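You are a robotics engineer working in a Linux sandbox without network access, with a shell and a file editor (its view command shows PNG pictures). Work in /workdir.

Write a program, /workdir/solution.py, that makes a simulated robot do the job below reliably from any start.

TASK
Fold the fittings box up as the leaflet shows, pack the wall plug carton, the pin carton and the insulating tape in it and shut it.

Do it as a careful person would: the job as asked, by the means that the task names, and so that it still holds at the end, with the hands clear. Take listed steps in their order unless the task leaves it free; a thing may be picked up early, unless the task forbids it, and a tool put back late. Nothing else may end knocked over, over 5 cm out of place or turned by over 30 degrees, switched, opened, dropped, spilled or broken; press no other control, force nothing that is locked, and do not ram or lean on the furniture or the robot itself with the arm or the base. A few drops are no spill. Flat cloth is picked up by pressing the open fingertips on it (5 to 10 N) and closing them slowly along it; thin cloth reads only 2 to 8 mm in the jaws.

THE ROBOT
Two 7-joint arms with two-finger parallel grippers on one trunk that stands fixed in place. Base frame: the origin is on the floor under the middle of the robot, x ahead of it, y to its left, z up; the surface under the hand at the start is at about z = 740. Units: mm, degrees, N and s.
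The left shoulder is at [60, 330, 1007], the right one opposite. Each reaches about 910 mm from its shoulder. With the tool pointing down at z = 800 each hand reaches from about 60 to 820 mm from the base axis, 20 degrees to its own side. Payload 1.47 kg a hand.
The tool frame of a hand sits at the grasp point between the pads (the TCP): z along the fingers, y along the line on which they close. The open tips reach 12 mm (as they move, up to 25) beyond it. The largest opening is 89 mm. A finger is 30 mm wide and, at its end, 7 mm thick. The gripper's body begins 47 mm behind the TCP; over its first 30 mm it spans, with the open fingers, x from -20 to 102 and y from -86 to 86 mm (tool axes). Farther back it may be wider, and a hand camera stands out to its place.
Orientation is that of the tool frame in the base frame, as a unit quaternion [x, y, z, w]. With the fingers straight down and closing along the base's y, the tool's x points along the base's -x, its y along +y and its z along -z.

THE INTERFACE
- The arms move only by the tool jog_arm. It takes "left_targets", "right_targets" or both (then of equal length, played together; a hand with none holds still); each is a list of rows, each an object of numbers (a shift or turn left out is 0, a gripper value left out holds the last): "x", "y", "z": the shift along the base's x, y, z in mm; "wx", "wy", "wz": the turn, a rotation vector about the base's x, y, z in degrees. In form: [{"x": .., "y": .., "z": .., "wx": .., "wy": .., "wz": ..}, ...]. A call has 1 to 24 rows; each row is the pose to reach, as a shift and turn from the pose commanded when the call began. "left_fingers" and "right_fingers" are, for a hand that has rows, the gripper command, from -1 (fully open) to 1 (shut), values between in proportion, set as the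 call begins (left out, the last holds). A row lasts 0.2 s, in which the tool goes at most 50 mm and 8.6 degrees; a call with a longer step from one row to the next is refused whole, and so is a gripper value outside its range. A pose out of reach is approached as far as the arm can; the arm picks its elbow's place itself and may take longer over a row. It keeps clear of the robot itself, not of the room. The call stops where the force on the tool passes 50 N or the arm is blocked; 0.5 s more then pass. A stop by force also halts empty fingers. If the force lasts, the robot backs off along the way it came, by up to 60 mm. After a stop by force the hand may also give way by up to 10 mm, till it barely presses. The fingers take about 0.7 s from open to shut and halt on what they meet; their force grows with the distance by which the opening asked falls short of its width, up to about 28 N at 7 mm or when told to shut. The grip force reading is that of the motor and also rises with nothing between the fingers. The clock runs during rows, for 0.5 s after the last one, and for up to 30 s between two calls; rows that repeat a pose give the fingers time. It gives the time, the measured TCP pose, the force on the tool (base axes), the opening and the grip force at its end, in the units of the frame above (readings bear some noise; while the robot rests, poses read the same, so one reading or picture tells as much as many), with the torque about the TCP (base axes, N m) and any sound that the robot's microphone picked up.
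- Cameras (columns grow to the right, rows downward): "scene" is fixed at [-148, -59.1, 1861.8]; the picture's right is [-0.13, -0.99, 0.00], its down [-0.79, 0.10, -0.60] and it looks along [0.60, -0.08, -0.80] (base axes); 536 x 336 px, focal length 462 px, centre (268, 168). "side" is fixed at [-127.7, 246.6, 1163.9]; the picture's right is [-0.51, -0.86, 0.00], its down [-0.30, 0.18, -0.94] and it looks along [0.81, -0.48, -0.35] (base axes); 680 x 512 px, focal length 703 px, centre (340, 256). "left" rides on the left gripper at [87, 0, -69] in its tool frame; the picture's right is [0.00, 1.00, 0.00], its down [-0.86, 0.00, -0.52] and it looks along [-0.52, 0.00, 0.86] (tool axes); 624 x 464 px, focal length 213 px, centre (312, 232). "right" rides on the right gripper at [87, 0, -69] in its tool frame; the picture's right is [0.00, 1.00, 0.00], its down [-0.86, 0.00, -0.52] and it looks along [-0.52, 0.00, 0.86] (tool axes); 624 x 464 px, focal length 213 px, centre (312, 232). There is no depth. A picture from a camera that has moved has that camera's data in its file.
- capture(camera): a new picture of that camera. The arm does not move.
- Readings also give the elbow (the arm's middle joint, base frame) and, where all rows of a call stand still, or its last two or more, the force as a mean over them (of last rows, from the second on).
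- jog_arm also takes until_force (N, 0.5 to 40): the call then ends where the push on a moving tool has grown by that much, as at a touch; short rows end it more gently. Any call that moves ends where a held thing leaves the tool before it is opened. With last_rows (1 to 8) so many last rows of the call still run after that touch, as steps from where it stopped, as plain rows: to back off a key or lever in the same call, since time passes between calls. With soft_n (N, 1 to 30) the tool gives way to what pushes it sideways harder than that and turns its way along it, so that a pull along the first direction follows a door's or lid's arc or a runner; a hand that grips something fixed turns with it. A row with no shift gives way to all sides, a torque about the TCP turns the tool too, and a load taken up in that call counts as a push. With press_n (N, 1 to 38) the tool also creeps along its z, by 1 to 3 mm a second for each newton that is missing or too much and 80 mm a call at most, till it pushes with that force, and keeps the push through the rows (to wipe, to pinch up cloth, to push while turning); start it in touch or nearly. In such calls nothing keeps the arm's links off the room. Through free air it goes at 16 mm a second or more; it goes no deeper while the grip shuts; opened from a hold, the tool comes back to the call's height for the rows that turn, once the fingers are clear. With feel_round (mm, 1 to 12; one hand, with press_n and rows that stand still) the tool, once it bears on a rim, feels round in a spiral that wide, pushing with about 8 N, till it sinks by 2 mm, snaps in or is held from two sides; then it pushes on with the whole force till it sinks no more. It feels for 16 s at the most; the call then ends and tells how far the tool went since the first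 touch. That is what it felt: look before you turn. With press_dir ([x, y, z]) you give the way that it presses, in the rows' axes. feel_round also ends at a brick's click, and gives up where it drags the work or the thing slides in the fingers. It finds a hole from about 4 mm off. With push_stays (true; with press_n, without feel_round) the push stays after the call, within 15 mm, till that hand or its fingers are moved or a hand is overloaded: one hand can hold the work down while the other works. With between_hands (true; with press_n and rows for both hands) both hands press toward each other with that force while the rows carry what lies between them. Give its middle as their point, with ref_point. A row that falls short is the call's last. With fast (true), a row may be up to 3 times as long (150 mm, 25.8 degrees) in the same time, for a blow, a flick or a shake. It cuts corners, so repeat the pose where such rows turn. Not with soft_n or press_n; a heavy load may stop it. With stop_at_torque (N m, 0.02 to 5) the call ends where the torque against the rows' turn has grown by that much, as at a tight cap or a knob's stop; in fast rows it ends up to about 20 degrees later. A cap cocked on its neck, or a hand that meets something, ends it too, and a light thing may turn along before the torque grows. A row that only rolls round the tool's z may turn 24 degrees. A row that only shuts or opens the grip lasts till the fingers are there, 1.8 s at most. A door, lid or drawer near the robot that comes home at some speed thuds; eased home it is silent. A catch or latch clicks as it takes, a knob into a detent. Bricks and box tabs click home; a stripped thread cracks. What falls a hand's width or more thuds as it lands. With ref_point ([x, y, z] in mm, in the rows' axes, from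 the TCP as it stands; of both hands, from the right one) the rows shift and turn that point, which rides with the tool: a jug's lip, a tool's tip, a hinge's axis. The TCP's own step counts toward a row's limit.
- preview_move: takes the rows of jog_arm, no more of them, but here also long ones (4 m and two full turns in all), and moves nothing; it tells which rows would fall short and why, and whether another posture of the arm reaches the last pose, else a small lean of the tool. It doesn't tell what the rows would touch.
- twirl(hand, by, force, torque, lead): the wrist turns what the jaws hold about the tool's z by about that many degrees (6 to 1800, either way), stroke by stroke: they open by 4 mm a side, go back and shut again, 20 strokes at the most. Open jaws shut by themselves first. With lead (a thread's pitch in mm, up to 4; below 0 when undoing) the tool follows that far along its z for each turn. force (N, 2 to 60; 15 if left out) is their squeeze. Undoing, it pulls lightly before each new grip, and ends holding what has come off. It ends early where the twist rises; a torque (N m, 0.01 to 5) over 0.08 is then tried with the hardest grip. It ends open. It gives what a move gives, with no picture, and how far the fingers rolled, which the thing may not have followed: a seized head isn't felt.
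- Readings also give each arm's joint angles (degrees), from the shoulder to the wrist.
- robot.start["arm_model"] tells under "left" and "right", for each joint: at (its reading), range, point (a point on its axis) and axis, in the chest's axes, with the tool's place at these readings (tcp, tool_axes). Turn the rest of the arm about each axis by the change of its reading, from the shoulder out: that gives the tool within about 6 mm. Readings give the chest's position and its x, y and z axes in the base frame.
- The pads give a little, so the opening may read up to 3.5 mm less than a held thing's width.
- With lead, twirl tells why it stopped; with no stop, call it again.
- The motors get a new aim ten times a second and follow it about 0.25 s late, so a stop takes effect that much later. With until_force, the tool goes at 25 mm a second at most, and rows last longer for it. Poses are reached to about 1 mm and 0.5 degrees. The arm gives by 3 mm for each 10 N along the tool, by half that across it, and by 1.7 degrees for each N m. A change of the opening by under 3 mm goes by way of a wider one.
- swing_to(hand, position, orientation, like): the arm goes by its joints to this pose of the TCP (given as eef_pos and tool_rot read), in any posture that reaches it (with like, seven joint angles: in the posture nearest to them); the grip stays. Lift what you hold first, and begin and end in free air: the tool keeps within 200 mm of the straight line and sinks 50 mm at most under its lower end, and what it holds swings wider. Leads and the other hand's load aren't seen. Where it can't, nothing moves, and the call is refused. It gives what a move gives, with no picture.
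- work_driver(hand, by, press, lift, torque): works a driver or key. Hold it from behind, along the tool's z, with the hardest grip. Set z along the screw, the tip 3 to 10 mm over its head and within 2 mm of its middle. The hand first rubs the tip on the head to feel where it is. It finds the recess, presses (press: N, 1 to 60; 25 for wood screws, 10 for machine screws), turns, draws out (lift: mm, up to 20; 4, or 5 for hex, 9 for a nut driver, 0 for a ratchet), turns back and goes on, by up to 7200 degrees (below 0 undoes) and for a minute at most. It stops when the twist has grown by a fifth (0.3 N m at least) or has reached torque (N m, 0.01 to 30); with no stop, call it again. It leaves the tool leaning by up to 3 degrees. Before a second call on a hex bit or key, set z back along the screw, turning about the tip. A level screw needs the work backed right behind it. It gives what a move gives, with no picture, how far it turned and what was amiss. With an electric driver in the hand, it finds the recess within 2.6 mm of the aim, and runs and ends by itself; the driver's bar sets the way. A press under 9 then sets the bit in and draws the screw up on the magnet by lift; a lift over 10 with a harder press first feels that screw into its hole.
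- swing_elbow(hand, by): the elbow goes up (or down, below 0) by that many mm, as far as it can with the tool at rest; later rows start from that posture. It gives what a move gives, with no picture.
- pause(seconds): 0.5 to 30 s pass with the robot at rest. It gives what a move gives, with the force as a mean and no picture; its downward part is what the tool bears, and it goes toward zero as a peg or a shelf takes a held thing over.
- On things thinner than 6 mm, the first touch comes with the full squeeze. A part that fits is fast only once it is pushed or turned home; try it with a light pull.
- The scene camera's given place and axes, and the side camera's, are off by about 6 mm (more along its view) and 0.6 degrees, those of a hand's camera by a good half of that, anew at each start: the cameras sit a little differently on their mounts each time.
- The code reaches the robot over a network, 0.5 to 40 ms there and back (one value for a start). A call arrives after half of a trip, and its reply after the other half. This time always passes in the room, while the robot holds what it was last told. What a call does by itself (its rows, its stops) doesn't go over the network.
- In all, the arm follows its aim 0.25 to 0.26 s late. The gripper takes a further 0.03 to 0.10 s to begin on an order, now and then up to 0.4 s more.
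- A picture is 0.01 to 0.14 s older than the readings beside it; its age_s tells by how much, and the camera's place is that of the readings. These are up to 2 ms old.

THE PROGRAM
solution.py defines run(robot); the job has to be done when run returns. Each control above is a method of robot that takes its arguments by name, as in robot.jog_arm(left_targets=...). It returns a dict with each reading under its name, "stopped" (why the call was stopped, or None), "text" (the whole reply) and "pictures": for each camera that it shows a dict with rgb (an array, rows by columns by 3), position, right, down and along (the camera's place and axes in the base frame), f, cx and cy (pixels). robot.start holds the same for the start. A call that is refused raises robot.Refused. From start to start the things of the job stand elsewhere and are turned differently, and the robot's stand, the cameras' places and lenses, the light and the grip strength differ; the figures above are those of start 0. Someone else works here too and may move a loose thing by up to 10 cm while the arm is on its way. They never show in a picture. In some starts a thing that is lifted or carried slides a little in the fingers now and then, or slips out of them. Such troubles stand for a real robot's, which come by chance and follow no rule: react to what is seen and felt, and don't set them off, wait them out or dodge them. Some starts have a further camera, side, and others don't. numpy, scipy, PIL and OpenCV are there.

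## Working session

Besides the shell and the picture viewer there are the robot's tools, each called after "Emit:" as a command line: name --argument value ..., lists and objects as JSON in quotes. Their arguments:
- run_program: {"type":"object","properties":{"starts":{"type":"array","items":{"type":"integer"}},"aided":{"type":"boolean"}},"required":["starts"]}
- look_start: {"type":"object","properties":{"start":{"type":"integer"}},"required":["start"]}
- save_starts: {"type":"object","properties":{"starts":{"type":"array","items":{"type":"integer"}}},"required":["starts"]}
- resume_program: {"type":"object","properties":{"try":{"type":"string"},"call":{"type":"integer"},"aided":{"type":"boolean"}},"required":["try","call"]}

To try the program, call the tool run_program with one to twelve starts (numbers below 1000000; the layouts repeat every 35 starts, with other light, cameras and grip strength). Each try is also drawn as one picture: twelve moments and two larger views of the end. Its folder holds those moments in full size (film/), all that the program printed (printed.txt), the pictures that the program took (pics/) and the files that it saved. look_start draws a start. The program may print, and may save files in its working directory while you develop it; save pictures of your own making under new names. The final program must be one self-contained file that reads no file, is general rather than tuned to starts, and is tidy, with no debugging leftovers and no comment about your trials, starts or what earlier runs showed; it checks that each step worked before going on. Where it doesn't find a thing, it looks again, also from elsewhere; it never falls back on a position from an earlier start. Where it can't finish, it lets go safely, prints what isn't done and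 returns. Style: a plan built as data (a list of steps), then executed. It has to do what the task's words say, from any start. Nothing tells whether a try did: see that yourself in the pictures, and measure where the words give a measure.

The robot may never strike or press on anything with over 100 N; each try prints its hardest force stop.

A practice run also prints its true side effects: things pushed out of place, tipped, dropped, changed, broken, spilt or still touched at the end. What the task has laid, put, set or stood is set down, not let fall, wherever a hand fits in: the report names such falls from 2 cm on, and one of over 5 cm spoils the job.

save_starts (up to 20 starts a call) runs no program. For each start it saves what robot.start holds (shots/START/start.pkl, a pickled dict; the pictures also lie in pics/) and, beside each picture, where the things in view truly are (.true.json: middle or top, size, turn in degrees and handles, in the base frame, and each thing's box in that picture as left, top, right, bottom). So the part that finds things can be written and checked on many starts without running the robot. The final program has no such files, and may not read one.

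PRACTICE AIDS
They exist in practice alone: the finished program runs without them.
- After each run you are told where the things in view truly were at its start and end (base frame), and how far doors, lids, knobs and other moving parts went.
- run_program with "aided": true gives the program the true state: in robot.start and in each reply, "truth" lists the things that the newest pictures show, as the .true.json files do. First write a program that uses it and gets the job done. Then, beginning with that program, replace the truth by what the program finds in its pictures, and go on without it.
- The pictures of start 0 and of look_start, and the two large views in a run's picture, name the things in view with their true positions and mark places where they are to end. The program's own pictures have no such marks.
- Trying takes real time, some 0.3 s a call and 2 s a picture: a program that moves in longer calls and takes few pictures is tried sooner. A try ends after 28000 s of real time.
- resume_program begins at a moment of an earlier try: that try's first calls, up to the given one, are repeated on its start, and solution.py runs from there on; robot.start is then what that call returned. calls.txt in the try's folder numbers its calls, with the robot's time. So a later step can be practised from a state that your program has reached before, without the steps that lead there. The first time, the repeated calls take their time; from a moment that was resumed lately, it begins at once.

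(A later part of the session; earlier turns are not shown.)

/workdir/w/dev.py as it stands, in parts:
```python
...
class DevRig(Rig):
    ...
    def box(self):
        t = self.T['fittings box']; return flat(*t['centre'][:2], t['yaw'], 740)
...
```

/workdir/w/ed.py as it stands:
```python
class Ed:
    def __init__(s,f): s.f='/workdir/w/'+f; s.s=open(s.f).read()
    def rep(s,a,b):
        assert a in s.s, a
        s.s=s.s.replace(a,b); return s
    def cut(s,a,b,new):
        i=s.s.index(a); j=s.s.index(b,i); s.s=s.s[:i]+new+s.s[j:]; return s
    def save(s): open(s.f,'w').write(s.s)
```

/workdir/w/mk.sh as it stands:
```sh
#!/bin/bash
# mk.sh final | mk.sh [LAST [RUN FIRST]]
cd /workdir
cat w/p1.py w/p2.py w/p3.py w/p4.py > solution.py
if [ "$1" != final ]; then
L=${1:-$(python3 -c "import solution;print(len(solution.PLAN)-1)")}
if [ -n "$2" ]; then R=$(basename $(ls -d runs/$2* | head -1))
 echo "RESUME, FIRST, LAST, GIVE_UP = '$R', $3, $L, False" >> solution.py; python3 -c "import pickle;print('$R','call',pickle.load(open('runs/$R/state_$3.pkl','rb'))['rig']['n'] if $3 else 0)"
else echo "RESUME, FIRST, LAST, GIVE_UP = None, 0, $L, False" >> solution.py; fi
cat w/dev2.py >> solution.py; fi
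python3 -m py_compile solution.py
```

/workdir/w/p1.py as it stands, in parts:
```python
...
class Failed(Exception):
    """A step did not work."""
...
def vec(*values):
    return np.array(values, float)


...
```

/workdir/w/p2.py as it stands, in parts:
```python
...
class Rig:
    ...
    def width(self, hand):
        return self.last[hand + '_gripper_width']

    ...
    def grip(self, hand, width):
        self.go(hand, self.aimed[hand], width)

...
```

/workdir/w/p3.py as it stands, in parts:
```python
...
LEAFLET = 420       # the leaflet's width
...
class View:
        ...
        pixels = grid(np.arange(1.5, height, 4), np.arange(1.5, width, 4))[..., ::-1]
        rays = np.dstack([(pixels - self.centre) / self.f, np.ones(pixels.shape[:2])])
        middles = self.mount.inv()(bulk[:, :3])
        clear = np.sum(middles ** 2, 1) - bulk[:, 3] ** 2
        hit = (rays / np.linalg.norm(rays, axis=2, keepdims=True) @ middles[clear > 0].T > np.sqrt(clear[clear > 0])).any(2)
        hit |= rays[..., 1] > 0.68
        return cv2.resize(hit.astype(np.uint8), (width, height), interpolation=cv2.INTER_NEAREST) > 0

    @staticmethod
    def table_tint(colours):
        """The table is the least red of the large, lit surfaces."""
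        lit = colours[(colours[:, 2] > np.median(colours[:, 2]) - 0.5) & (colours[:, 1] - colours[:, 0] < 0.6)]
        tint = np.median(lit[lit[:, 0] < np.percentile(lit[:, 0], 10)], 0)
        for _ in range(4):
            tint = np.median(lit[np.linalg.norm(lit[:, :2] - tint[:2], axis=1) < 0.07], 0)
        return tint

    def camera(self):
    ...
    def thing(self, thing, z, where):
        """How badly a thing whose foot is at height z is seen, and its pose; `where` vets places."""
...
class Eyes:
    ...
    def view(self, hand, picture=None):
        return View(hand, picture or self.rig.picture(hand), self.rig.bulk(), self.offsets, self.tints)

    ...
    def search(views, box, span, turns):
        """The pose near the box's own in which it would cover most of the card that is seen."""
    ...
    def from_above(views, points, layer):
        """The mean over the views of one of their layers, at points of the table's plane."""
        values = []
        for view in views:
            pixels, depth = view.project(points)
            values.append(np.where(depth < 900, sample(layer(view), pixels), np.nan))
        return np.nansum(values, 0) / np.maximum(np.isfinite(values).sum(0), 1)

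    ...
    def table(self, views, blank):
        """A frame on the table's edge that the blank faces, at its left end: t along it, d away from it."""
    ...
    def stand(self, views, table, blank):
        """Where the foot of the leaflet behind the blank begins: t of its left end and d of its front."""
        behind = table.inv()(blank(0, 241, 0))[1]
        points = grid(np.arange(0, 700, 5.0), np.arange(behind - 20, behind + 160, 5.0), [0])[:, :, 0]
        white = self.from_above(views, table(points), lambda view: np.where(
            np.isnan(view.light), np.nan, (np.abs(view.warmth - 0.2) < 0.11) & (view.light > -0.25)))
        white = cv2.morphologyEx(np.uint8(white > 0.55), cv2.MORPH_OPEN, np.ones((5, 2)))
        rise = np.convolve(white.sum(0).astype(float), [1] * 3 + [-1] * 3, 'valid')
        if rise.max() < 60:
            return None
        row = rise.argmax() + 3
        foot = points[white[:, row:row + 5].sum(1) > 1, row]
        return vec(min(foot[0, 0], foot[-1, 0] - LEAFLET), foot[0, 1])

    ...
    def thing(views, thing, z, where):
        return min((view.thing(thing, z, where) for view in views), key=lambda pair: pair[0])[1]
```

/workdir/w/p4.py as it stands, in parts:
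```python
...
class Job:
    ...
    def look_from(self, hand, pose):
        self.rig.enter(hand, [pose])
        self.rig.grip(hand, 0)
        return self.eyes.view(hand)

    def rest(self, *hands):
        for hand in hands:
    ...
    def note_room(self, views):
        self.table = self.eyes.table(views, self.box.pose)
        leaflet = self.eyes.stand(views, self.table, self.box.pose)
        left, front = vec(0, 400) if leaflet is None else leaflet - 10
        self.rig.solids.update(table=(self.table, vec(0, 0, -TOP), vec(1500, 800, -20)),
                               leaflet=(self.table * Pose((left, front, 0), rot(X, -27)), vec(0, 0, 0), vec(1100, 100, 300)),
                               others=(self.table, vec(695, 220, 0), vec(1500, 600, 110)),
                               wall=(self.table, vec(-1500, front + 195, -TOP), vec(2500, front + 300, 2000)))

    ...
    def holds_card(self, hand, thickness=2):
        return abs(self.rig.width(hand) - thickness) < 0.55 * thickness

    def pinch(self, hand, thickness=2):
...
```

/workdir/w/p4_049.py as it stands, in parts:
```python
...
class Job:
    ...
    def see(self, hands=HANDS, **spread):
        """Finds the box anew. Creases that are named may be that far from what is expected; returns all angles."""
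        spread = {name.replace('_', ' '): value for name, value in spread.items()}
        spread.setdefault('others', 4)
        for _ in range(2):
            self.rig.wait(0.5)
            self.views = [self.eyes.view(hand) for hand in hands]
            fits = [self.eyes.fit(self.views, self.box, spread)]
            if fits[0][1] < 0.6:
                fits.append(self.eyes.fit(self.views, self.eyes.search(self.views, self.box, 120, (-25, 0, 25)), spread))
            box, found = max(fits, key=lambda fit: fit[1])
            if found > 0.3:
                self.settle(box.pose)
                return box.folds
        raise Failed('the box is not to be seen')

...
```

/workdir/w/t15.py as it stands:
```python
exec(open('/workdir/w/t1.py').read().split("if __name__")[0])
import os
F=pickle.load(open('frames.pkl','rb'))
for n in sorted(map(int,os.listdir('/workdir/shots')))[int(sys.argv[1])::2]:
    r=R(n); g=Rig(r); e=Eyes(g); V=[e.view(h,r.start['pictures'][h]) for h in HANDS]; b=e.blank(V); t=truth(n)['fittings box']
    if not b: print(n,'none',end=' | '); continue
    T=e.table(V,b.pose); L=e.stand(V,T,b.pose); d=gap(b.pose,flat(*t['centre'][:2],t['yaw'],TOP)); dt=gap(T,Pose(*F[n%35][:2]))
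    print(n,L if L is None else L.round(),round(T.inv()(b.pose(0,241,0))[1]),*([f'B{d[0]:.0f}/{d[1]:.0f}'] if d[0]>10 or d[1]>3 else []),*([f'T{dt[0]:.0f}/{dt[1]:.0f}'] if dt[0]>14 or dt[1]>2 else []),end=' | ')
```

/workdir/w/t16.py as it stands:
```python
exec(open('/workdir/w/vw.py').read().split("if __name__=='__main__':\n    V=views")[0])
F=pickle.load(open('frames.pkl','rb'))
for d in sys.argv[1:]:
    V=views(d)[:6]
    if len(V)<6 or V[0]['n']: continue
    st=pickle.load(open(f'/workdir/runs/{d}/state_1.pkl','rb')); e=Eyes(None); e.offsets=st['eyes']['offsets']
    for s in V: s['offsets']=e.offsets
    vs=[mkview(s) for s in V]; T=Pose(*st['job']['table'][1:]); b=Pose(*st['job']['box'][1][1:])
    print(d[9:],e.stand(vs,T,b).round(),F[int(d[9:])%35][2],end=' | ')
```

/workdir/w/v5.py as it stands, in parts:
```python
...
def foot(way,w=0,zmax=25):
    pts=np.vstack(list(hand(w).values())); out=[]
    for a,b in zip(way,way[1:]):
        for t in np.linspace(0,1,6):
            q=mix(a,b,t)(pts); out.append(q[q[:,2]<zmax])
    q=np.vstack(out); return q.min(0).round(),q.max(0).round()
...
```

```bash
cd /workdir/w; export OMP_NUM_THREADS=1; python3 - <<'E'
from ed import Ed
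e=Ed('p3.py')
e.cut("        foot = points[white[:, row","    @staticmethod\n    def thing(views",'''        bare = self.from_above(views, table(points), lambda view: view.bare * ~view.glare)
        cover = np.convolve((white - bare)[:, row:row + 5].sum(1), np.ones(LEAFLET // 5), 'valid')
        return points[np.argmax(cover > cover.max() - 3), row, :2]

''').save()
E
python3 t15.py 0 | sed -E 's/\] [0-9]+/]/g' > o1 & python3 t15.py 1 | sed -E 's/\] [0-9]+/]/g'> o2; wait; cat o1 o2 | tr -d '.'; echo;  python3 t16.py $(ls ../runs | grep -E "^0(49|5[023])") | tr -d '.'; cd ..; w/mk.sh
```

```text
0 [155 401] | 2 [125 419] | 4 None 340 | 6 [155 411] | 8 [135 404] | 10 [160 391] | 12 [115 400] | 14 [120 398] | 16 [125 398] | 18 [145 391] | 20 [130 413] | 22 [135 384] | 24 [135 398] | 26 [135 385] | 28 [160 407] | 30 [105 379] | 32 [120 386] | 34 [140 402] | 1000 [130 399] | 1002 [125 391] | 1004 [135 399] T16/1 | 1006 [130 396] T14/0 | 1008 [155 395] T14/0 | 1010 [115 395] T16/1 | 1012 [115 385] | 1014 [130 410] | 1016 [155 385] | 1018 [130 410] | 1 [140 381] | 3 [130 397] | 5 [150 379] | 7 [135 397] | 9 [125 392] | 11 [135 400] | 13 [135 374] | 15 [120 395] | 17 [145 394] | 19 [135 388] | 21 [150 415] | 23 [145 412] | 25 [125 399] | 27 [150 384] | 29 [125 404] | 31 [160 393] | 33 [140 396] | 80 None 336 | 1001 [155 416] | 1003 [135 388] | 1005 [135 409] | 1007 [165 402] | 1009 [125 395] | 1011 [155 385] | 1013 [135 393] | 1015 [145 389] | 1017 [105 407] T18/0 | 
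0 [150 385] [155 395] | 17 [130 395] [145 395] | 26 [125 388] [140 385] | 8 [130 394] [135 405] | 17 [130 395] [145 395] | 37 [100 394] [125 400] | 42 [125 394] [145 395] | 56 [130 395] [155 415] | 60 [120 399] [130 400] | 65 [105 382] [110 380] | 71 [155 387] [170 380] | 73 [125 395] [125 395] | 74 [ 90 397] [150 400] | 75 [150 389] [155 380] | 76 [125 398] [150 400] | 79 [135 396] [135 395] | 109 [ 95 396] [150 400] | 114 [135 397] [135 395] | 81 [130 399] [140 400] | 82 [115 384] [125 400] | 84 [120 387] [130 395] | 
```

```bash
cd /workdir/w; python3 - <<'E'
from ed import Ed
Ed('p3.py').rep("""        if rise.max() < 60:
            return None
""","""        if rise.max() < 60:
            return vec(10, behind + 40)
""").rep("t of its left end and d of its front.","t of its left end and d of its front. If it doesn't show, all there is taken.").save()
Ed('p3.py').rep('''        """Where the foot of the leaflet behind the blank begins: t of its left end and d of its front. If it doesn't show, all there is taken."""''','''        """The t of the leaflet's left end and the d of its foot. If it doesn't show, all behind the blank counts as taken."""''').save()
Ed('p4.py').rep("""        leaflet = self.eyes.stand(views, self.table, self.box.pose)
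        left, front = vec(0, 400) if leaflet is None else leaflet - 10
""","""        left, front = self.eyes.stand(views, self.table, self.box.pose) - 10
""").save()
E
cd ..; w/mk.sh
```

```text
(no output)
```

Emit:
run_program --starts '[80,1016,1000,85,86,88]' --aided true

```text
start 80: the program ran to its end; ended at 560 s after 330 calls; force stops 0; side effects: none; picture: runs/055_start80/film.png
truly, at the start (base frame, mm): fittings box middle [639.0, -222.0, 741.0], turned -26.0 degrees; wall plug carton middle [560.0, 21.0, 749.0], turned -146.0 degrees; fittings box inside top [641.0, -218.0, 742.0], turned -26.0 degrees; pin carton middle [873.0, -352.0, 748.0], turned 80.0 degrees; insulating tape middle [510.0, 109.0, 748.0], turned 171.0 degrees; fittings box left front ear middle [518.0, -244.0, 741.0], turned to -0.0 degrees (shut 90.0, open 0.0); fittings box left inner wall middle [493.0, -150.0, 741.0], turned to -0.0 degrees (shut 90.0, open 0.0); fittings box left wall top middle [517.0, -162.0, 741.0], turned to -0.0 degrees (shut 90.0, open 0.0); fittings box left outer wall middle [543.0, -175.0, 741.0], turned to -0.0 degrees (shut 90.0, open 0.0); fittings box front wall middle [607.0, -288.0, 741.0], turned to 0.0 degrees (shut 90.0, open 0.0); fittings box left back ear middle [582.0, -113.0, 741.0], turned to 0.0 degrees (shut 90.0, open 0.0); fittings box left lid wing middle [622.0, -47.0, 741.0], turned to 0.0 degrees (shut 90.0, open 0.0)
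truly, at the end (base frame, mm): fittings box middle [497.0, -76.0, 741.0], turned -74.0 degrees; wall plug carton middle [485.0, -49.0, 751.0], turned -165.0 degrees; fittings box inside top [501.0, -75.0, 742.0], turned -74.0 degrees; pin carton middle [502.0, -107.0, 750.0], turned -164.0 degrees; insulating tape middle [494.0, -58.0, 768.0], turned 123.0 degrees; fittings box right wall top middle [519.0, -152.0, 793.0], turned to 94.3 degrees (shut 90.0, open 0.0); fittings box right front ear middle [491.0, -160.0, 767.0], turned to 89.4 degrees (shut 90.0, open 0.0); fittings box right outer wall middle [520.0, -154.0, 767.0], turned to 89.5 degrees (shut 90.0, open 0.0); fittings box right lid wing middle [516.0, -144.0, 772.0], turned to 95.2 degrees (shut 90.0, open 0.0); fittings box right inner wall middle [518.0, -149.0, 767.0], turned to 84.9 degrees (shut 90.0, open 0.0); fittings box right back ear middle [545.0, -144.0, 765.0], turned to 89.4 degrees (shut 90.0, open 0.0); fittings box front wall middle [449.0, -90.0, 767.0], turned to 86.0 degrees (shut 90.0, open 0.0); fittings box tuck flap middle [452.0, -89.0, 766.0], turned to 88.4 degrees (shut 90.0, open 0.0); fittings box lid middle [497.0, -76.0, 791.0], turned to 91.0 degrees (shut 90.0, open 0.0)
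truly, parts that move: fittings box left front ear turns from 90 (shut) to 0 (open) degrees: -0 at the start, -0 to 163 on the way, 89.4 at the end; fittings box left inner wall turns from 90 (shut) to 0 (open) degrees: -0 at the start, -0 to 105.7 on the way, 85.1 at the end; fittings box left wall top turns from 90 (shut) to 0 (open) degrees: -0 at the start, -0 to 101.7 on the way, 94.1 at the end; fittings box left outer wall turns from 90 (shut) to 0 (open) degrees: -0 at the start, -0 to 90.9 on the way, 89.5 at the end; fittings box front wall turns from 90 (shut) to 0 (open) degrees: 0 at the start, -0.8 to 89.6 on the way, 86 at the end; fittings box left back ear turns from 90 (shut) to 0 (open) degrees: 0 at the start, 0 to 162.6 on the way, 89.4 at the end; fittings box left lid wing turns from 90 (shut) to 0 (open) degrees: 0 at the start, -0.8 to 164.3 on the way, 94.9 at the end; fittings box back wall turns from 90 (shut) to 0 (open) degrees: -0 at the start, -0 to 140.9 on the way, 91.5 at the end
END BW=92? FW=86 LLG=95? L=91 RLG=95 TF=88 | [0 0 1] -0 tilt 0

start 1016: the program ran to its end; ended at 563 s after 325 calls; force stops 0; side effects: none; picture: runs/055_start1016/film.png
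truly, at the start (base frame, mm): fittings box middle [575.0, -197.0, 741.0], turned -43.0 degrees; wall plug carton middle [474.0, 30.0, 749.0], turned -161.0 degrees; fittings box inside top [578.0, -194.0, 742.0], turned -43.0 degrees; pin carton middle [877.0, -255.0, 748.0], turned 26.0 degrees; insulating tape middle [569.0, 96.0, 748.0], turned 166.0 degrees; fittings box left lid wing middle [611.0, -25.0, 741.0], turned to 0.0 degrees (shut 90.0, open 0.0); fittings box left back ear middle [553.0, -76.0, 741.0], turned to 0.0 degrees (shut 90.0, open 0.0); fittings box left inner wall middle [457.0, -85.0, 741.0], turned to -0.0 degrees (shut 90.0, open 0.0); fittings box left front ear middle [453.0, -181.0, 741.0], turned to -0.0 degrees (shut 90.0, open 0.0); fittings box left wall top middle [477.0, -104.0, 741.0], turned to -0.0 degrees (shut 90.0, open 0.0); fittings box left outer wall middle [497.0, -123.0, 741.0], turned to -0.0 degrees (shut 90.0, open 0.0); fittings box front wall middle [524.0, -250.0, 741.0], turned to -0.0 degrees (shut 90.0, open 0.0); fittings box lid middle [677.0, -89.0, 741.0], turned to -0.0 degrees (shut 90.0, open 0.0); fittings box tuck flap middle [725.0, -38.0, 741.0], turned to -0.0 degrees (shut 90.0, open 0.0); fittings box back wall middle [626.0, -142.0, 741.0], turned to -0.0 degrees (shut 90.0, open 0.0); fittings box right front ear middle [597.0, -318.0, 741.0], turned to -0.0 degrees (shut 90.0, open 0.0)
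truly, at the end (base frame, mm): fittings box middle [498.0, -79.0, 741.0], turned -73.0 degrees; wall plug carton middle [488.0, -51.0, 751.0], turned -163.0 degrees; fittings box inside top [502.0, -78.0, 742.0], turned -73.0 degrees; pin carton middle [506.0, -110.0, 750.0], turned 18.0 degrees; insulating tape middle [496.0, -57.0, 768.0], turned 113.0 degrees; fittings box right wall top middle [521.0, -155.0, 793.0], turned to 94.0 degrees (shut 90.0, open 0.0); fittings box right front ear middle [492.0, -163.0, 767.0], turned to 89.4 degrees (shut 90.0, open 0.0); fittings box right outer wall middle [521.0, -157.0, 767.0], turned to 89.5 degrees (shut 90.0, open 0.0); fittings box right lid wing middle [518.0, -147.0, 772.0], turned to 96.7 degrees (shut 90.0, open 0.0); fittings box right inner wall middle [520.0, -152.0, 767.0], turned to 85.2 degrees (shut 90.0, open 0.0); fittings box right back ear middle [547.0, -147.0, 765.0], turned to 89.4 degrees (shut 90.0, open 0.0); fittings box front wall middle [450.0, -94.0, 766.0], turned to 84.6 degrees (shut 90.0, open 0.0); fittings box tuck flap middle [453.0, -93.0, 766.0], turned to 88.4 degrees (shut 90.0, open 0.0); fittings box lid middle [498.0, -79.0, 791.0], turned to 91.0 degrees (shut 90.0, open 0.0)
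truly, parts that move: fittings box left lid wing turns from 90 (shut) to 0 (open) degrees: 0 at the start, -1.2 to 162.5 on the way, 93.7 at the end; fittings box left back ear turns from 90 (shut) to 0 (open) degrees: 0 at the start, 0 to 160.6 on the way, 89.4 at the end; fittings box left inner wall turns from 90 (shut) to 0 (open) degrees: -0 at the start, -0 to 108.5 on the way, 87.7 at the end; fittings box left front ear turns from 90 (shut) to 0 (open) degrees: -0 at the start, -0 to 164.3 on the way, 89.4 at the end; fittings box left wall top turns from 90 (shut) to 0 (open) degrees: -0 at the start, -0 to 99 on the way, 91.5 at the end; fittings box left outer wall turns from 90 (shut) to 0 (open) degrees: -0 at the start, -0.6 to 91.5 on the way, 89.5 at the end; fittings box front wall turns from 90 (shut) to 0 (open) degrees: -0 at the start, -0.6 to 89 on the way, 84.6 at the end; fittings box lid turns from 90 (shut) to 0 (open) degrees: -0 at the start, -7.2 to 91 on the way, 91 at the end
END BW=92? FW=85 LLG=94? L=91 RLG=97 TF=88 | [ 0 -2  1] 1 tilt 0

start 1000: the program ran to its end; ended at 558 s after 309 calls; force stops 0; side effects: none; picture: runs/055_start1000/film.png
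truly, at the start (base frame, mm): fittings box middle [603.0, -55.0, 741.0], turned -111.0 degrees; wall plug carton middle [770.0, 94.0, 749.0], turned -11.0 degrees; fittings box inside top [606.0, -56.0, 742.0], turned -111.0 degrees; pin carton middle [736.0, -352.0, 748.0], turned 118.0 degrees; insulating tape middle [662.0, 176.0, 748.0], turned -150.0 degrees; fittings box left front ear middle [570.0, 64.0, 741.0], turned to -0.0 degrees (shut 90.0, open 0.0); fittings box front wall middle [533.0, -28.0, 741.0], turned to 0.0 degrees (shut 90.0, open 0.0); fittings box right inner wall middle [545.0, -207.0, 741.0], turned to -0.0 degrees (shut 90.0, open 0.0); fittings box right wall top middle [554.0, -181.0, 741.0], turned to -0.0 degrees (shut 90.0, open 0.0); fittings box left outer wall middle [641.0, 45.0, 741.0], turned to -0.0 degrees (shut 90.0, open 0.0); fittings box left wall top middle [651.0, 71.0, 741.0], turned to -0.0 degrees (shut 90.0, open 0.0); fittings box left inner wall middle [661.0, 97.0, 741.0], turned to -0.0 degrees (shut 90.0, open 0.0); fittings box right outer wall middle [564.0, -155.0, 741.0], turned to -0.0 degrees (shut 90.0, open 0.0); fittings box right back ear middle [635.0, -174.0, 741.0], turned to 0.0 degrees (shut 90.0, open 0.0); wide washer middle [560.0, -503.0, 759.0], turned 0.0 degrees; fittings box right front ear middle [499.0, -122.0, 741.0], turned to -0.0 degrees (shut 90.0, open 0.0)
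truly, at the end (base frame, mm): fittings box middle [550.0, -18.0, 741.0], turned -86.0 degrees; wall plug carton middle [544.0, 10.0, 751.0], turned 3.0 degrees; fittings box inside top [554.0, -18.0, 742.0], turned -86.0 degrees; pin carton middle [546.0, -51.0, 750.0], turned -176.0 degrees; insulating tape middle [550.0, 4.0, 768.0], turned -86.0 degrees; wide washer middle [560.0, -503.0, 759.0], turned 0.0 degrees; wide washer middle [560.0, -558.0, 759.0], turned 0.0 degrees; washer holder middle [560.0, -585.0, 751.0], turned -90.0 degrees; wide washer middle [560.0, -613.0, 759.0], turned 0.0 degrees; wide washer middle [560.0, -668.0, 759.0], turned 0.0 degrees; fittings box right wall top middle [555.0, -97.0, 793.0], turned to 93.3 degrees (shut 90.0, open 0.0); fittings box right front ear middle [526.0, -98.0, 767.0], turned to 89.4 degrees (shut 90.0, open 0.0); fittings box right outer wall middle [555.0, -99.0, 767.0], turned to 89.5 degrees (shut 90.0, open 0.0); fittings box right inner wall middle [555.0, -94.0, 767.0], turned to 85.9 degrees (shut 90.0, open 0.0); fittings box right lid wing middle [554.0, -89.0, 772.0], turned to 94.9 degrees (shut 90.0, open 0.0); fittings box left wall top middle [545.0, 61.0, 793.0], turned to 95.3 degrees (shut 90.0, open 0.0)
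truly, parts that move: fittings box left front ear turns from 90 (shut) to 0 (open) degrees: -0 at the start, -0 to 162.1 on the way, 89.4 at the end; fittings box front wall turns from 90 (shut) to 0 (open) degrees: 0 at the start, -0.6 to 89.8 on the way, 86.1 at the end; fittings box right inner wall turns from 90 (shut) to 0 (open) degrees: -0 at the start, -0 to 107 on the way, 85.9 at the end; fittings box right wall top turns from 90 (shut) to 0 (open) degrees: -0 at the start, -0 to 102.8 on the way, 93.3 at the end; fittings box left outer wall turns from 90 (shut) to 0 (open) degrees: -0 at the start, -0.9 to 90.6 on the way, 89.5 at the end; fittings box left wall top turns from 90 (shut) to 0 (open) degrees: -0 at the start, -0 to 102.9 on the way, 95.3 at the end; fittings box left inner wall turns from 90 (shut) to 0 (open) degrees: -0 at the start, -0 to 107.7 on the way, 83.9 at the end; fittings box right outer wall turns from 90 (shut) to 0 (open) degrees: -0 at the start, -1.5 to 90.6 on the way, 89.5 at the end
END BW=92? FW=86? LLG=94? L=91? RLG=95 TF=88? | [0 0 1] 0 tilt 0

start 85: the program ran to its end; ended at 553 s after 315 calls; force stops 0; side effects: none; picture: runs/055_start85/film.png
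truly, at the start (base frame, mm): fittings box middle [553.0, -164.0, 741.0], turned -73.0 degrees; wall plug carton middle [511.0, 50.0, 750.0], turned -64.0 degrees; fittings box inside top [557.0, -163.0, 742.0], turned -73.0 degrees; pin carton middle [807.0, -283.0, 748.0], turned -89.0 degrees; insulating tape middle [485.0, 179.0, 748.0], turned -30.0 degrees; fittings box right front ear middle [513.0, -280.0, 741.0], turned to -0.0 degrees (shut 90.0, open 0.0); fittings box right wall top middle [593.0, -293.0, 741.0], turned to -0.0 degrees (shut 90.0, open 0.0); fittings box right inner wall middle [601.0, -319.0, 741.0], turned to -0.0 degrees (shut 90.0, open 0.0); fittings box right outer wall middle [585.0, -266.0, 741.0], turned to -0.0 degrees (shut 90.0, open 0.0); fittings box front wall middle [482.0, -186.0, 741.0], turned to -0.0 degrees (shut 90.0, open 0.0); fittings box right back ear middle [652.0, -237.0, 741.0], turned to 0.0 degrees (shut 90.0, open 0.0); fittings box left inner wall middle [505.0, -8.0, 741.0], turned to -0.0 degrees (shut 90.0, open 0.0); fittings box left wall top middle [513.0, -35.0, 741.0], turned to -0.0 degrees (shut 90.0, open 0.0); fittings box back wall middle [624.0, -142.0, 741.0], turned to -0.0 degrees (shut 90.0, open 0.0); fittings box left outer wall middle [521.0, -62.0, 741.0], turned to -0.0 degrees (shut 90.0, open 0.0); fittings box left front ear middle [454.0, -90.0, 741.0], turned to -0.0 degrees (shut 90.0, open 0.0)
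truly, at the end (base frame, mm): fittings box middle [455.0, -122.0, 741.0], turned -70.0 degrees; wall plug carton middle [442.0, -95.0, 751.0], turned 21.0 degrees; fittings box inside top [459.0, -121.0, 742.0], turned -70.0 degrees; pin carton middle [462.0, -154.0, 750.0], turned 20.0 degrees; insulating tape middle [452.0, -100.0, 768.0], turned -45.0 degrees; fittings box right wall top middle [482.0, -196.0, 793.0], turned to 94.3 degrees (shut 90.0, open 0.0); fittings box right front ear middle [455.0, -206.0, 766.0], turned to 89.4 degrees (shut 90.0, open 0.0); fittings box right outer wall middle [483.0, -198.0, 767.0], turned to 89.5 degrees (shut 90.0, open 0.0); fittings box right lid wing middle [479.0, -189.0, 772.0], turned to 94.6 degrees (shut 90.0, open 0.0); fittings box right inner wall middle [481.0, -193.0, 767.0], turned to 84.9 degrees (shut 90.0, open 0.0); fittings box right back ear middle [508.0, -186.0, 765.0], turned to 89.4 degrees (shut 90.0, open 0.0); fittings box front wall middle [408.0, -139.0, 767.0], turned to 86.8 degrees (shut 90.0, open 0.0); fittings box tuck flap middle [411.0, -138.0, 766.0], turned to 88.5 degrees (shut 90.0, open 0.0); fittings box lid middle [455.0, -122.0, 791.0], turned to 91.0 degrees (shut 90.0, open 0.0); fittings box back wall middle [500.0, -105.0, 767.0], turned to 91.5 degrees (shut 90.0, open 0.0); fittings box left wall top middle [427.0, -48.0, 793.0], turned to 91.7 degrees (shut 90.0, open 0.0)
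truly, parts that move: fittings box right front ear turns from 90 (shut) to 0 (open) degrees: -0 at the start, -0 to 161 on the way, 89.4 at the end; fittings box right wall top turns from 90 (shut) to 0 (open) degrees: -0 at the start, -0 to 103.1 on the way, 94.3 at the end; fittings box right inner wall turns from 90 (shut) to 0 (open) degrees: -0 at the start, -0 to 107.7 on the way, 84.9 at the end; fittings box right outer wall turns from 90 (shut) to 0 (open) degrees: -0 at the start, -1.7 to 90.7 on the way, 89.5 at the end; fittings box front wall turns from 90 (shut) to 0 (open) degrees: -0 at the start, -0.7 to 89.9 on the way, 86.8 at the end; fittings box right back ear turns from 90 (shut) to 0 (open) degrees: 0 at the start, -0.4 to 172 on the way, 89.4 at the end; fittings box left inner wall turns from 90 (shut) to 0 (open) degrees: -0 at the start, -0 to 107.1 on the way, 87.5 at the end; fittings box left wall top turns from 90 (shut) to 0 (open) degrees: -0 at the start, -0 to 102.9 on the way, 91.7 at the end
END BW=92 FW=87 LLG=96? L=91 RLG=95 TF=88 | [-1  0  1] -0 tilt 0

start 86: the program ran to its end; ended at 436 s after 266 calls; force stops 0; side effects: fit box lid is still touched; fit box flap is still touched; picture: runs/055_start86/film.png
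truly, at the start (base frame, mm): fittings box middle [519.0, -115.0, 741.0], turned -56.0 degrees; wall plug carton middle [481.0, 120.0, 749.0], turned -86.0 degrees; fittings box inside top [522.0, -112.0, 742.0], turned -56.0 degrees; pin carton middle [897.0, -170.0, 748.0], turned 75.0 degrees; insulating tape middle [524.0, 208.0, 748.0], turned 75.0 degrees; fittings box right front ear middle [515.0, -238.0, 741.0], turned to -0.0 degrees (shut 90.0, open 0.0); fittings box front wall middle [458.0, -156.0, 741.0], turned to 0.0 degrees (shut 90.0, open 0.0); fittings box right outer wall middle [579.0, -203.0, 741.0], turned to -0.0 degrees (shut 90.0, open 0.0); fittings box right wall top middle [595.0, -227.0, 741.0], turned to -0.0 degrees (shut 90.0, open 0.0); fittings box right inner wall middle [611.0, -249.0, 741.0], turned to -0.0 degrees (shut 90.0, open 0.0); fittings box left inner wall middle [427.0, 20.0, 741.0], turned to -0.0 degrees (shut 90.0, open 0.0); fittings box left front ear middle [403.0, -74.0, 741.0], turned to -0.0 degrees (shut 90.0, open 0.0); fittings box left wall top middle [443.0, -3.0, 741.0], turned to -0.0 degrees (shut 90.0, open 0.0); fittings box right back ear middle [635.0, -156.0, 741.0], turned to 0.0 degrees (shut 90.0, open 0.0); fittings box left back ear middle [523.0, 8.0, 741.0], turned to 0.0 degrees (shut 90.0, open 0.0); fittings box left outer wall middle [459.0, -26.0, 741.0], turned to -0.0 degrees (shut 90.0, open 0.0)
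truly, at the end (base frame, mm): fittings box middle [482.0, -80.0, 741.0], turned -70.0 degrees; wall plug carton middle [469.0, -53.0, 751.0], turned -160.0 degrees; fittings box inside top [485.0, -79.0, 742.0], turned -70.0 degrees; pin carton middle [494.0, -111.0, 750.0], turned -160.0 degrees; insulating tape middle [477.0, -60.0, 768.0], turned 49.0 degrees; fittings box tuck flap middle [532.0, -62.0, 910.0], turned to -9.4 degrees (shut 90.0, open 0.0); fittings box lid middle [530.0, -63.0, 840.0], turned to 4.7 degrees (shut 90.0, open 0.0); fittings box left lid wing middle [499.0, 23.0, 841.0], turned to -0.8 degrees (shut 90.0, open 0.0); fittings box left wall top middle [455.0, -6.0, 793.0], turned to 90.4 degrees (shut 90.0, open 0.0); fittings box back wall middle [529.0, -63.0, 767.0], turned to 86.1 degrees (shut 90.0, open 0.0); fittings box right lid wing middle [561.0, -149.0, 842.0], turned to 0.3 degrees (shut 90.0, open 0.0); fittings box left back ear middle [482.0, 4.0, 767.0], turned to 89.4 degrees (shut 90.0, open 0.0); fittings box left inner wall middle [456.0, -9.0, 768.0], turned to 88.8 degrees (shut 90.0, open 0.0); fittings box left outer wall middle [454.0, -4.0, 767.0], turned to 89.4 degrees (shut 90.0, open 0.0); fittings box right wall top middle [508.0, -154.0, 793.0], turned to 92.6 degrees (shut 90.0, open 0.0); fittings box left front ear middle [428.0, -16.0, 766.0], turned to 89.4 degrees (shut 90.0, open 0.0)
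truly, parts that move: fittings box right front ear turns from 90 (shut) to 0 (open) degrees: -0 at the start, -0 to 161.9 on the way, 89.4 at the end; fittings box front wall turns from 90 (shut) to 0 (open) degrees: 0 at the start, -1.1 to 90.1 on the way, 87.2 at the end; fittings box right outer wall turns from 90 (shut) to 0 (open) degrees: -0 at the start, -1.8 to 90.7 on the way, 89.4 at the end; fittings box right wall top turns from 90 (shut) to 0 (open) degrees: -0 at the start, -0 to 102.9 on the way, 92.6 at the end; fittings box right inner wall turns from 90 (shut) to 0 (open) degrees: -0 at the start, -0 to 107.5 on the way, 86.6 at the end; fittings box left inner wall turns from 90 (shut) to 0 (open) degrees: -0 at the start, -0 to 107.7 on the way, 88.8 at the end; fittings box left front ear turns from 90 (shut) to 0 (open) degrees: -0 at the start, -0 to 165 on the way, 89.4 at the end; fittings box left wall top turns from 90 (shut) to 0 (open) degrees: -0 at the start, -0 to 101.3 on the way, 90.4 at the end
FAILED 18 fold the right wing in [266]: the left hand missed the card

start 88: the program ran to its end; ended at 549 s after 313 calls; force stops 0; side effects: none; picture: runs/055_start88/film.png
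truly, at the start (base frame, mm): fittings box middle [493.0, -105.0, 741.0], turned -48.0 degrees; wall plug carton middle [550.0, 200.0, 749.0], turned -178.0 degrees; fittings box inside top [496.0, -102.0, 742.0], turned -48.0 degrees; pin carton middle [881.0, -171.0, 748.0], turned -167.0 degrees; insulating tape middle [459.0, 113.0, 748.0], turned -137.0 degrees; fittings box front wall middle [438.0, -155.0, 741.0], turned to 0.0 degrees (shut 90.0, open 0.0); fittings box right front ear middle [506.0, -227.0, 741.0], turned to -0.0 degrees (shut 90.0, open 0.0); fittings box left front ear middle [372.0, -80.0, 741.0], turned to -0.0 degrees (shut 90.0, open 0.0); fittings box right outer wall middle [565.0, -184.0, 741.0], turned to -0.0 degrees (shut 90.0, open 0.0); fittings box right wall top middle [584.0, -205.0, 741.0], turned to -0.0 degrees (shut 90.0, open 0.0); fittings box left outer wall middle [421.0, -26.0, 741.0], turned to -0.0 degrees (shut 90.0, open 0.0); fittings box right inner wall middle [602.0, -226.0, 741.0], turned to -0.0 degrees (shut 90.0, open 0.0); fittings box back wall middle [548.0, -55.0, 741.0], turned to -0.0 degrees (shut 90.0, open 0.0); fittings box left wall top middle [402.0, -5.0, 741.0], turned to -0.0 degrees (shut 90.0, open 0.0); fittings box right back ear middle [614.0, -130.0, 741.0], turned to 0.0 degrees (shut 90.0, open 0.0); fittings box left inner wall middle [384.0, 16.0, 741.0], turned to -0.0 degrees (shut 90.0, open 0.0)
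truly, at the end (base frame, mm): fittings box middle [484.0, -76.0, 741.0], turned -69.0 degrees; wall plug carton middle [467.0, -51.0, 751.0], turned -159.0 degrees; fittings box inside top [487.0, -74.0, 742.0], turned -69.0 degrees; pin carton middle [491.0, -106.0, 750.0], turned -159.0 degrees; insulating tape middle [477.0, -55.0, 768.0], turned -125.0 degrees; fittings box right wall top middle [512.0, -149.0, 793.0], turned to 94.2 degrees (shut 90.0, open 0.0); fittings box right front ear middle [485.0, -160.0, 766.0], turned to 89.4 degrees (shut 90.0, open 0.0); fittings box right outer wall middle [513.0, -151.0, 767.0], turned to 89.5 degrees (shut 90.0, open 0.0); fittings box right lid wing middle [509.0, -142.0, 772.0], turned to 95.6 degrees (shut 90.0, open 0.0); fittings box right inner wall middle [511.0, -146.0, 767.0], turned to 85.0 degrees (shut 90.0, open 0.0); fittings box right back ear middle [537.0, -139.0, 765.0], turned to 89.4 degrees (shut 90.0, open 0.0); fittings box front wall middle [437.0, -94.0, 767.0], turned to 86.6 degrees (shut 90.0, open 0.0); fittings box tuck flap middle [440.0, -93.0, 766.0], turned to 88.5 degrees (shut 90.0, open 0.0); fittings box lid middle [483.0, -76.0, 791.0], turned to 91.0 degrees (shut 90.0, open 0.0)
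truly, parts that move: fittings box front wall turns from 90 (shut) to 0 (open) degrees: 0 at the start, -0.4 to 89.8 on the way, 86.6 at the end; fittings box right front ear turns from 90 (shut) to 0 (open) degrees: -0 at the start, -0 to 161.6 on the way, 89.4 at the end; fittings box left front ear turns from 90 (shut) to 0 (open) degrees: -0 at the start, -0 to 165.3 on the way, 89.4 at the end; fittings box right outer wall turns from 90 (shut) to 0 (open) degrees: -0 at the start, -1.9 to 90.8 on the way, 89.5 at the end; fittings box right wall top turns from 90 (shut) to 0 (open) degrees: -0 at the start, -0 to 101.2 on the way, 94.2 at the end; fittings box left outer wall turns from 90 (shut) to 0 (open) degrees: -0 at the start, -0 to 90.8 on the way, 89.5 at the end; fittings box right inner wall turns from 90 (shut) to 0 (open) degrees: -0 at the start, -0.1 to 105.7 on the way, 85 at the end; fittings box back wall turns from 90 (shut) to 0 (open) degrees: -0 at the start, -0 to 141.2 on the way, 91.5 at the end
END BW=92? FW=87 LLG=95? L=91 RLG=96 TF=88 | [ 1 -2  1] -0 tilt 0
```

```bash
cd /workdir/w; python3 an.py 054; grep -h offsets ../runs/054*/log.txt | sed -E 's/.*table/table/; s/ +/ /g'
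```

```text
grep: ../runs/054*/log.txt: No such file or directory
```

```bash
cd /workdir/w; ls ../runs | tail -9 | tr '\n' ' '; python3 an.py 055; grep -h offsets ../runs/055*/log.txt | sed -E 's/.*table/table/; s/ +/ /g'; tail -4 ../runs/055_start86/full.txt | cut -c1-230; grep -h -B1 -A0 "w[0-9]\.[0-9]" /dev/null; python3 - <<'E'
import glob,re
# widths read while pinching lid+tuck
for d in sorted(glob.glob('/workdir/runs/05[0-9]*/')):
    log=open(d+'log.txt').read(); full={int(l.split()[0]):l for l in open(d+'full.txt')}; out=[]
    for st,h in ((6,'r'),(8,'r'),(10,'l'),(13,'r'),(19,'l'),(20,'r')):
        m=re.search(rf'== {st} .*?\[(\d+)\]',log)
        if m:
            n=int(m[1])-(3 if st==19 else 0); n=max(k for k in full if k<=n-(2 if st==19 else 0)) if n>min(full) else None
            if n: out.append(re.search(rf' {h}: .*? w(\S+)',full[n])[1])
    print(d.split('_start')[1][:-1],*out,end=' | ')
E
```

```text
053_start81 053_start82 053_start84 055_start1000 055_start1016 055_start80 055_start85 055_start86 055_start88 055_start1000: <5> Pr164 | <18> see[265] f0.83 mv 0.6,7.6,-0.5 | 2145
055_start1016: <16> shift [217] pin seen 0 true -4 dz 0 tilt 0 | 2074
055_start80: <13> [175] sleft-tool 19.0 6.6 | 2118
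055_start85: <0> swing wanted [ 39. 2. 4. 117. -0. 34. -65.] got [ 26 2 16 117 -1 35 -64] | <16> shift [225] pin seen 4 true 3 dz -0 tilt 0 | <18> see[271] f0.83 mv -0.,8.1,-0.9 | 2129
055_start86: <16> shift [222] pin seen 0 true -4 dz -0 tilt 0 | <16> shift [226] pin seen -2 true -4 dz 0 tilt 0 | <16> set_down [231] [255. 80.] True pin [-4.9 1.9] -0 z10 t0 | <18> FAILED the left hand missed the card [ 43 27 -6 94 3 59 146] [ -17 27 1 90 48 100 -130] BW=86 FW=87? L=5 TF=-9 | [2 7 1] -0 tilt 0
055_start88: <16> shift [223] pin seen 2 true 1 dz -4 tilt 0 | 2238
table [486.4 230.6] -90.1 leaflet [120. 386.5] wall [-0.9 0.2] 1 z9 t0 pin [-0.2 0.5] -0 z8 t0 insu [0.1 1.2] 0 z8 t0
table [288.9 -24.2] -44.99 leaflet [140. 382.] wall [ 0.1 -0.5] 0 z9 t0 pin [1.5 1.5] 0 z8 t0 insu [0.5 0.4] 0 z8 t0
table [287.4 -22.6] -45.24 leaflet [130. 382.7] wall [ 1.5 -0.7] -0 z9 t0 pin [ 0.7 -2. ] 2 z8 t0 insu [1.4 1.5] 0 z8 t0
table [215.9 -21.7] -45.24 leaflet [100. 377.2] wall [0.1 0.5] -0 z10 t2 pin [ 0.7 -0.6] 0 z8 t0 insu [-0.3 0.8] 0 z8 t0
table [251.6 13.9] -45.14 leaflet [120. 385.8] wall [ 0. -1.4] 0 z9 t0 pin [0.4 0.7] 1 z8 t0 insu [-0.5 -0.6] 0 z8 t0
table [251.6 14. ] -45.19 leaflet [135. 373.5] wall [ 0.7 -0.3] 1 z9 t0 pin [0.5 0.8] 2 z8 t0 insu [0.5 0.3] 0 z8 t0
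261 pause 432 BW=86 FW=87? | [0 1 1] 0 tilt 0 l: [ 518.  -41. 1000.] F[ 0.  0. -0.] w59.7 [ 44  23  -6  82   3  76 147] r: [ 563. -277.  991.] F[ 0.  0. -0.] w0.1 [ -17   27    1   90   48  100 -130]
264 jog_arm 433 BW=86 FW=87? | [ 3 -1  1] -0 tilt 0 l: [518. -37. 978.] F[-0.  0.  0.] w59.7 [ 44  23  -6  86   2  72 147] r: [ 563. -277.  991.] F[ 0.  0. -0.] w0.1 [ -17   27    1   90   48  100 -130]
265 jog_arm 434 BW=86 FW=87? | [ 3 -1  1] -0 tilt 0 l: [521. -35. 888.] F[0. 0. 1.] w59.7 [ 43  27  -6  94   3  59 146] r: [ 563. -277.  991.] F[ 0. -0. -1.] w0.1 [ -17   27    1   90   48  100 -130]
266 jog_arm 436 BW=86 FW=87? L=5 TF=-9 | [2 7 1] -0 tilt 0 l: [520. -35. 887.] F[-0.  0.  0.] w3.6 [ 43  27  -6  94   3  59 146] r: [ 563. -277.  991.] F[-0.  0.  0.] w0.1 [ -17   27    1   90   48  100 -130]
17 2.0 2.0 1.9 6.5 1.9 2.1 | 37 1.9 1.8 2.1 6.4 2.1 1.8 | 42 2.0 1.9 1.8 6.5 2.1 2.0 | 56 2.1 2.2 2.0 6.3 2.0 2.1 | 60 1.9 1.7 1.8 6.2 1.7 2.1 | 65 2.1 1.8 1.8 6.5 | 65 2.1 2.0 | 71 2.2 2.0 1.9 6.3 2.1 1.9 | 73 2.0 2.0 1.8 6.4 2.6 2.1 | 74 2.2 1.8 2.0 6.2 | 75 1.8 1.8 1.9 6.4 1.9 1.9 | 76 2.1 1.7 1.8 6.6 2.1 1.8 | 79 | 109 1.8 1.9 1.7 6.6 2.1 1.9 | 114 2.1 2.1 2.0 6.4 1.9 1.8 | 80 | 81 2.1 1.8 1.9 6.6 2.1 2.0 | 82 2.3 1.9 2.1 6.3 2.1 1.8 | 84 2.0 2.1 2.2 6.3 2.0 2.0 | 1000 2.0 1.9 1.9 6.4 2.0 1.8 | 1016 2.1 2.1 2.0 6.3 1.9 1.8 | 80 1.9 2.2 1.9 6.6 2.1 1.8 | 85 2.1 2.1 2.0 6.3 1.9 2.0 | 86 1.9 2.2 1.9 6.2 | 88 2.0 1.8 2.3 6.4 2.0 2.1 | 
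```

```bash
cd /workdir/w; python3 - <<'E'
from ed import Ed
Ed('p4.py').rep("""        return abs(self.rig.width(hand) - thickness) < 0.55 * thickness
""","""        return 0.45 * thickness < self.rig.width(hand) < thickness + 3.5
""").rep("""        self.rig.grip(hand, 0)
        if not self.holds_card(hand, thickness):
            raise Failed(f'the {hand} hand missed the card')
""","""        for _ in range(2):
            self.rig.grip(hand, 0)
            if self.holds_card(hand, thickness):
                return
        raise Failed(f'the {hand} hand missed the card')
""").save()
E
cd ..; w/mk.sh
```

```text
(no output)
```

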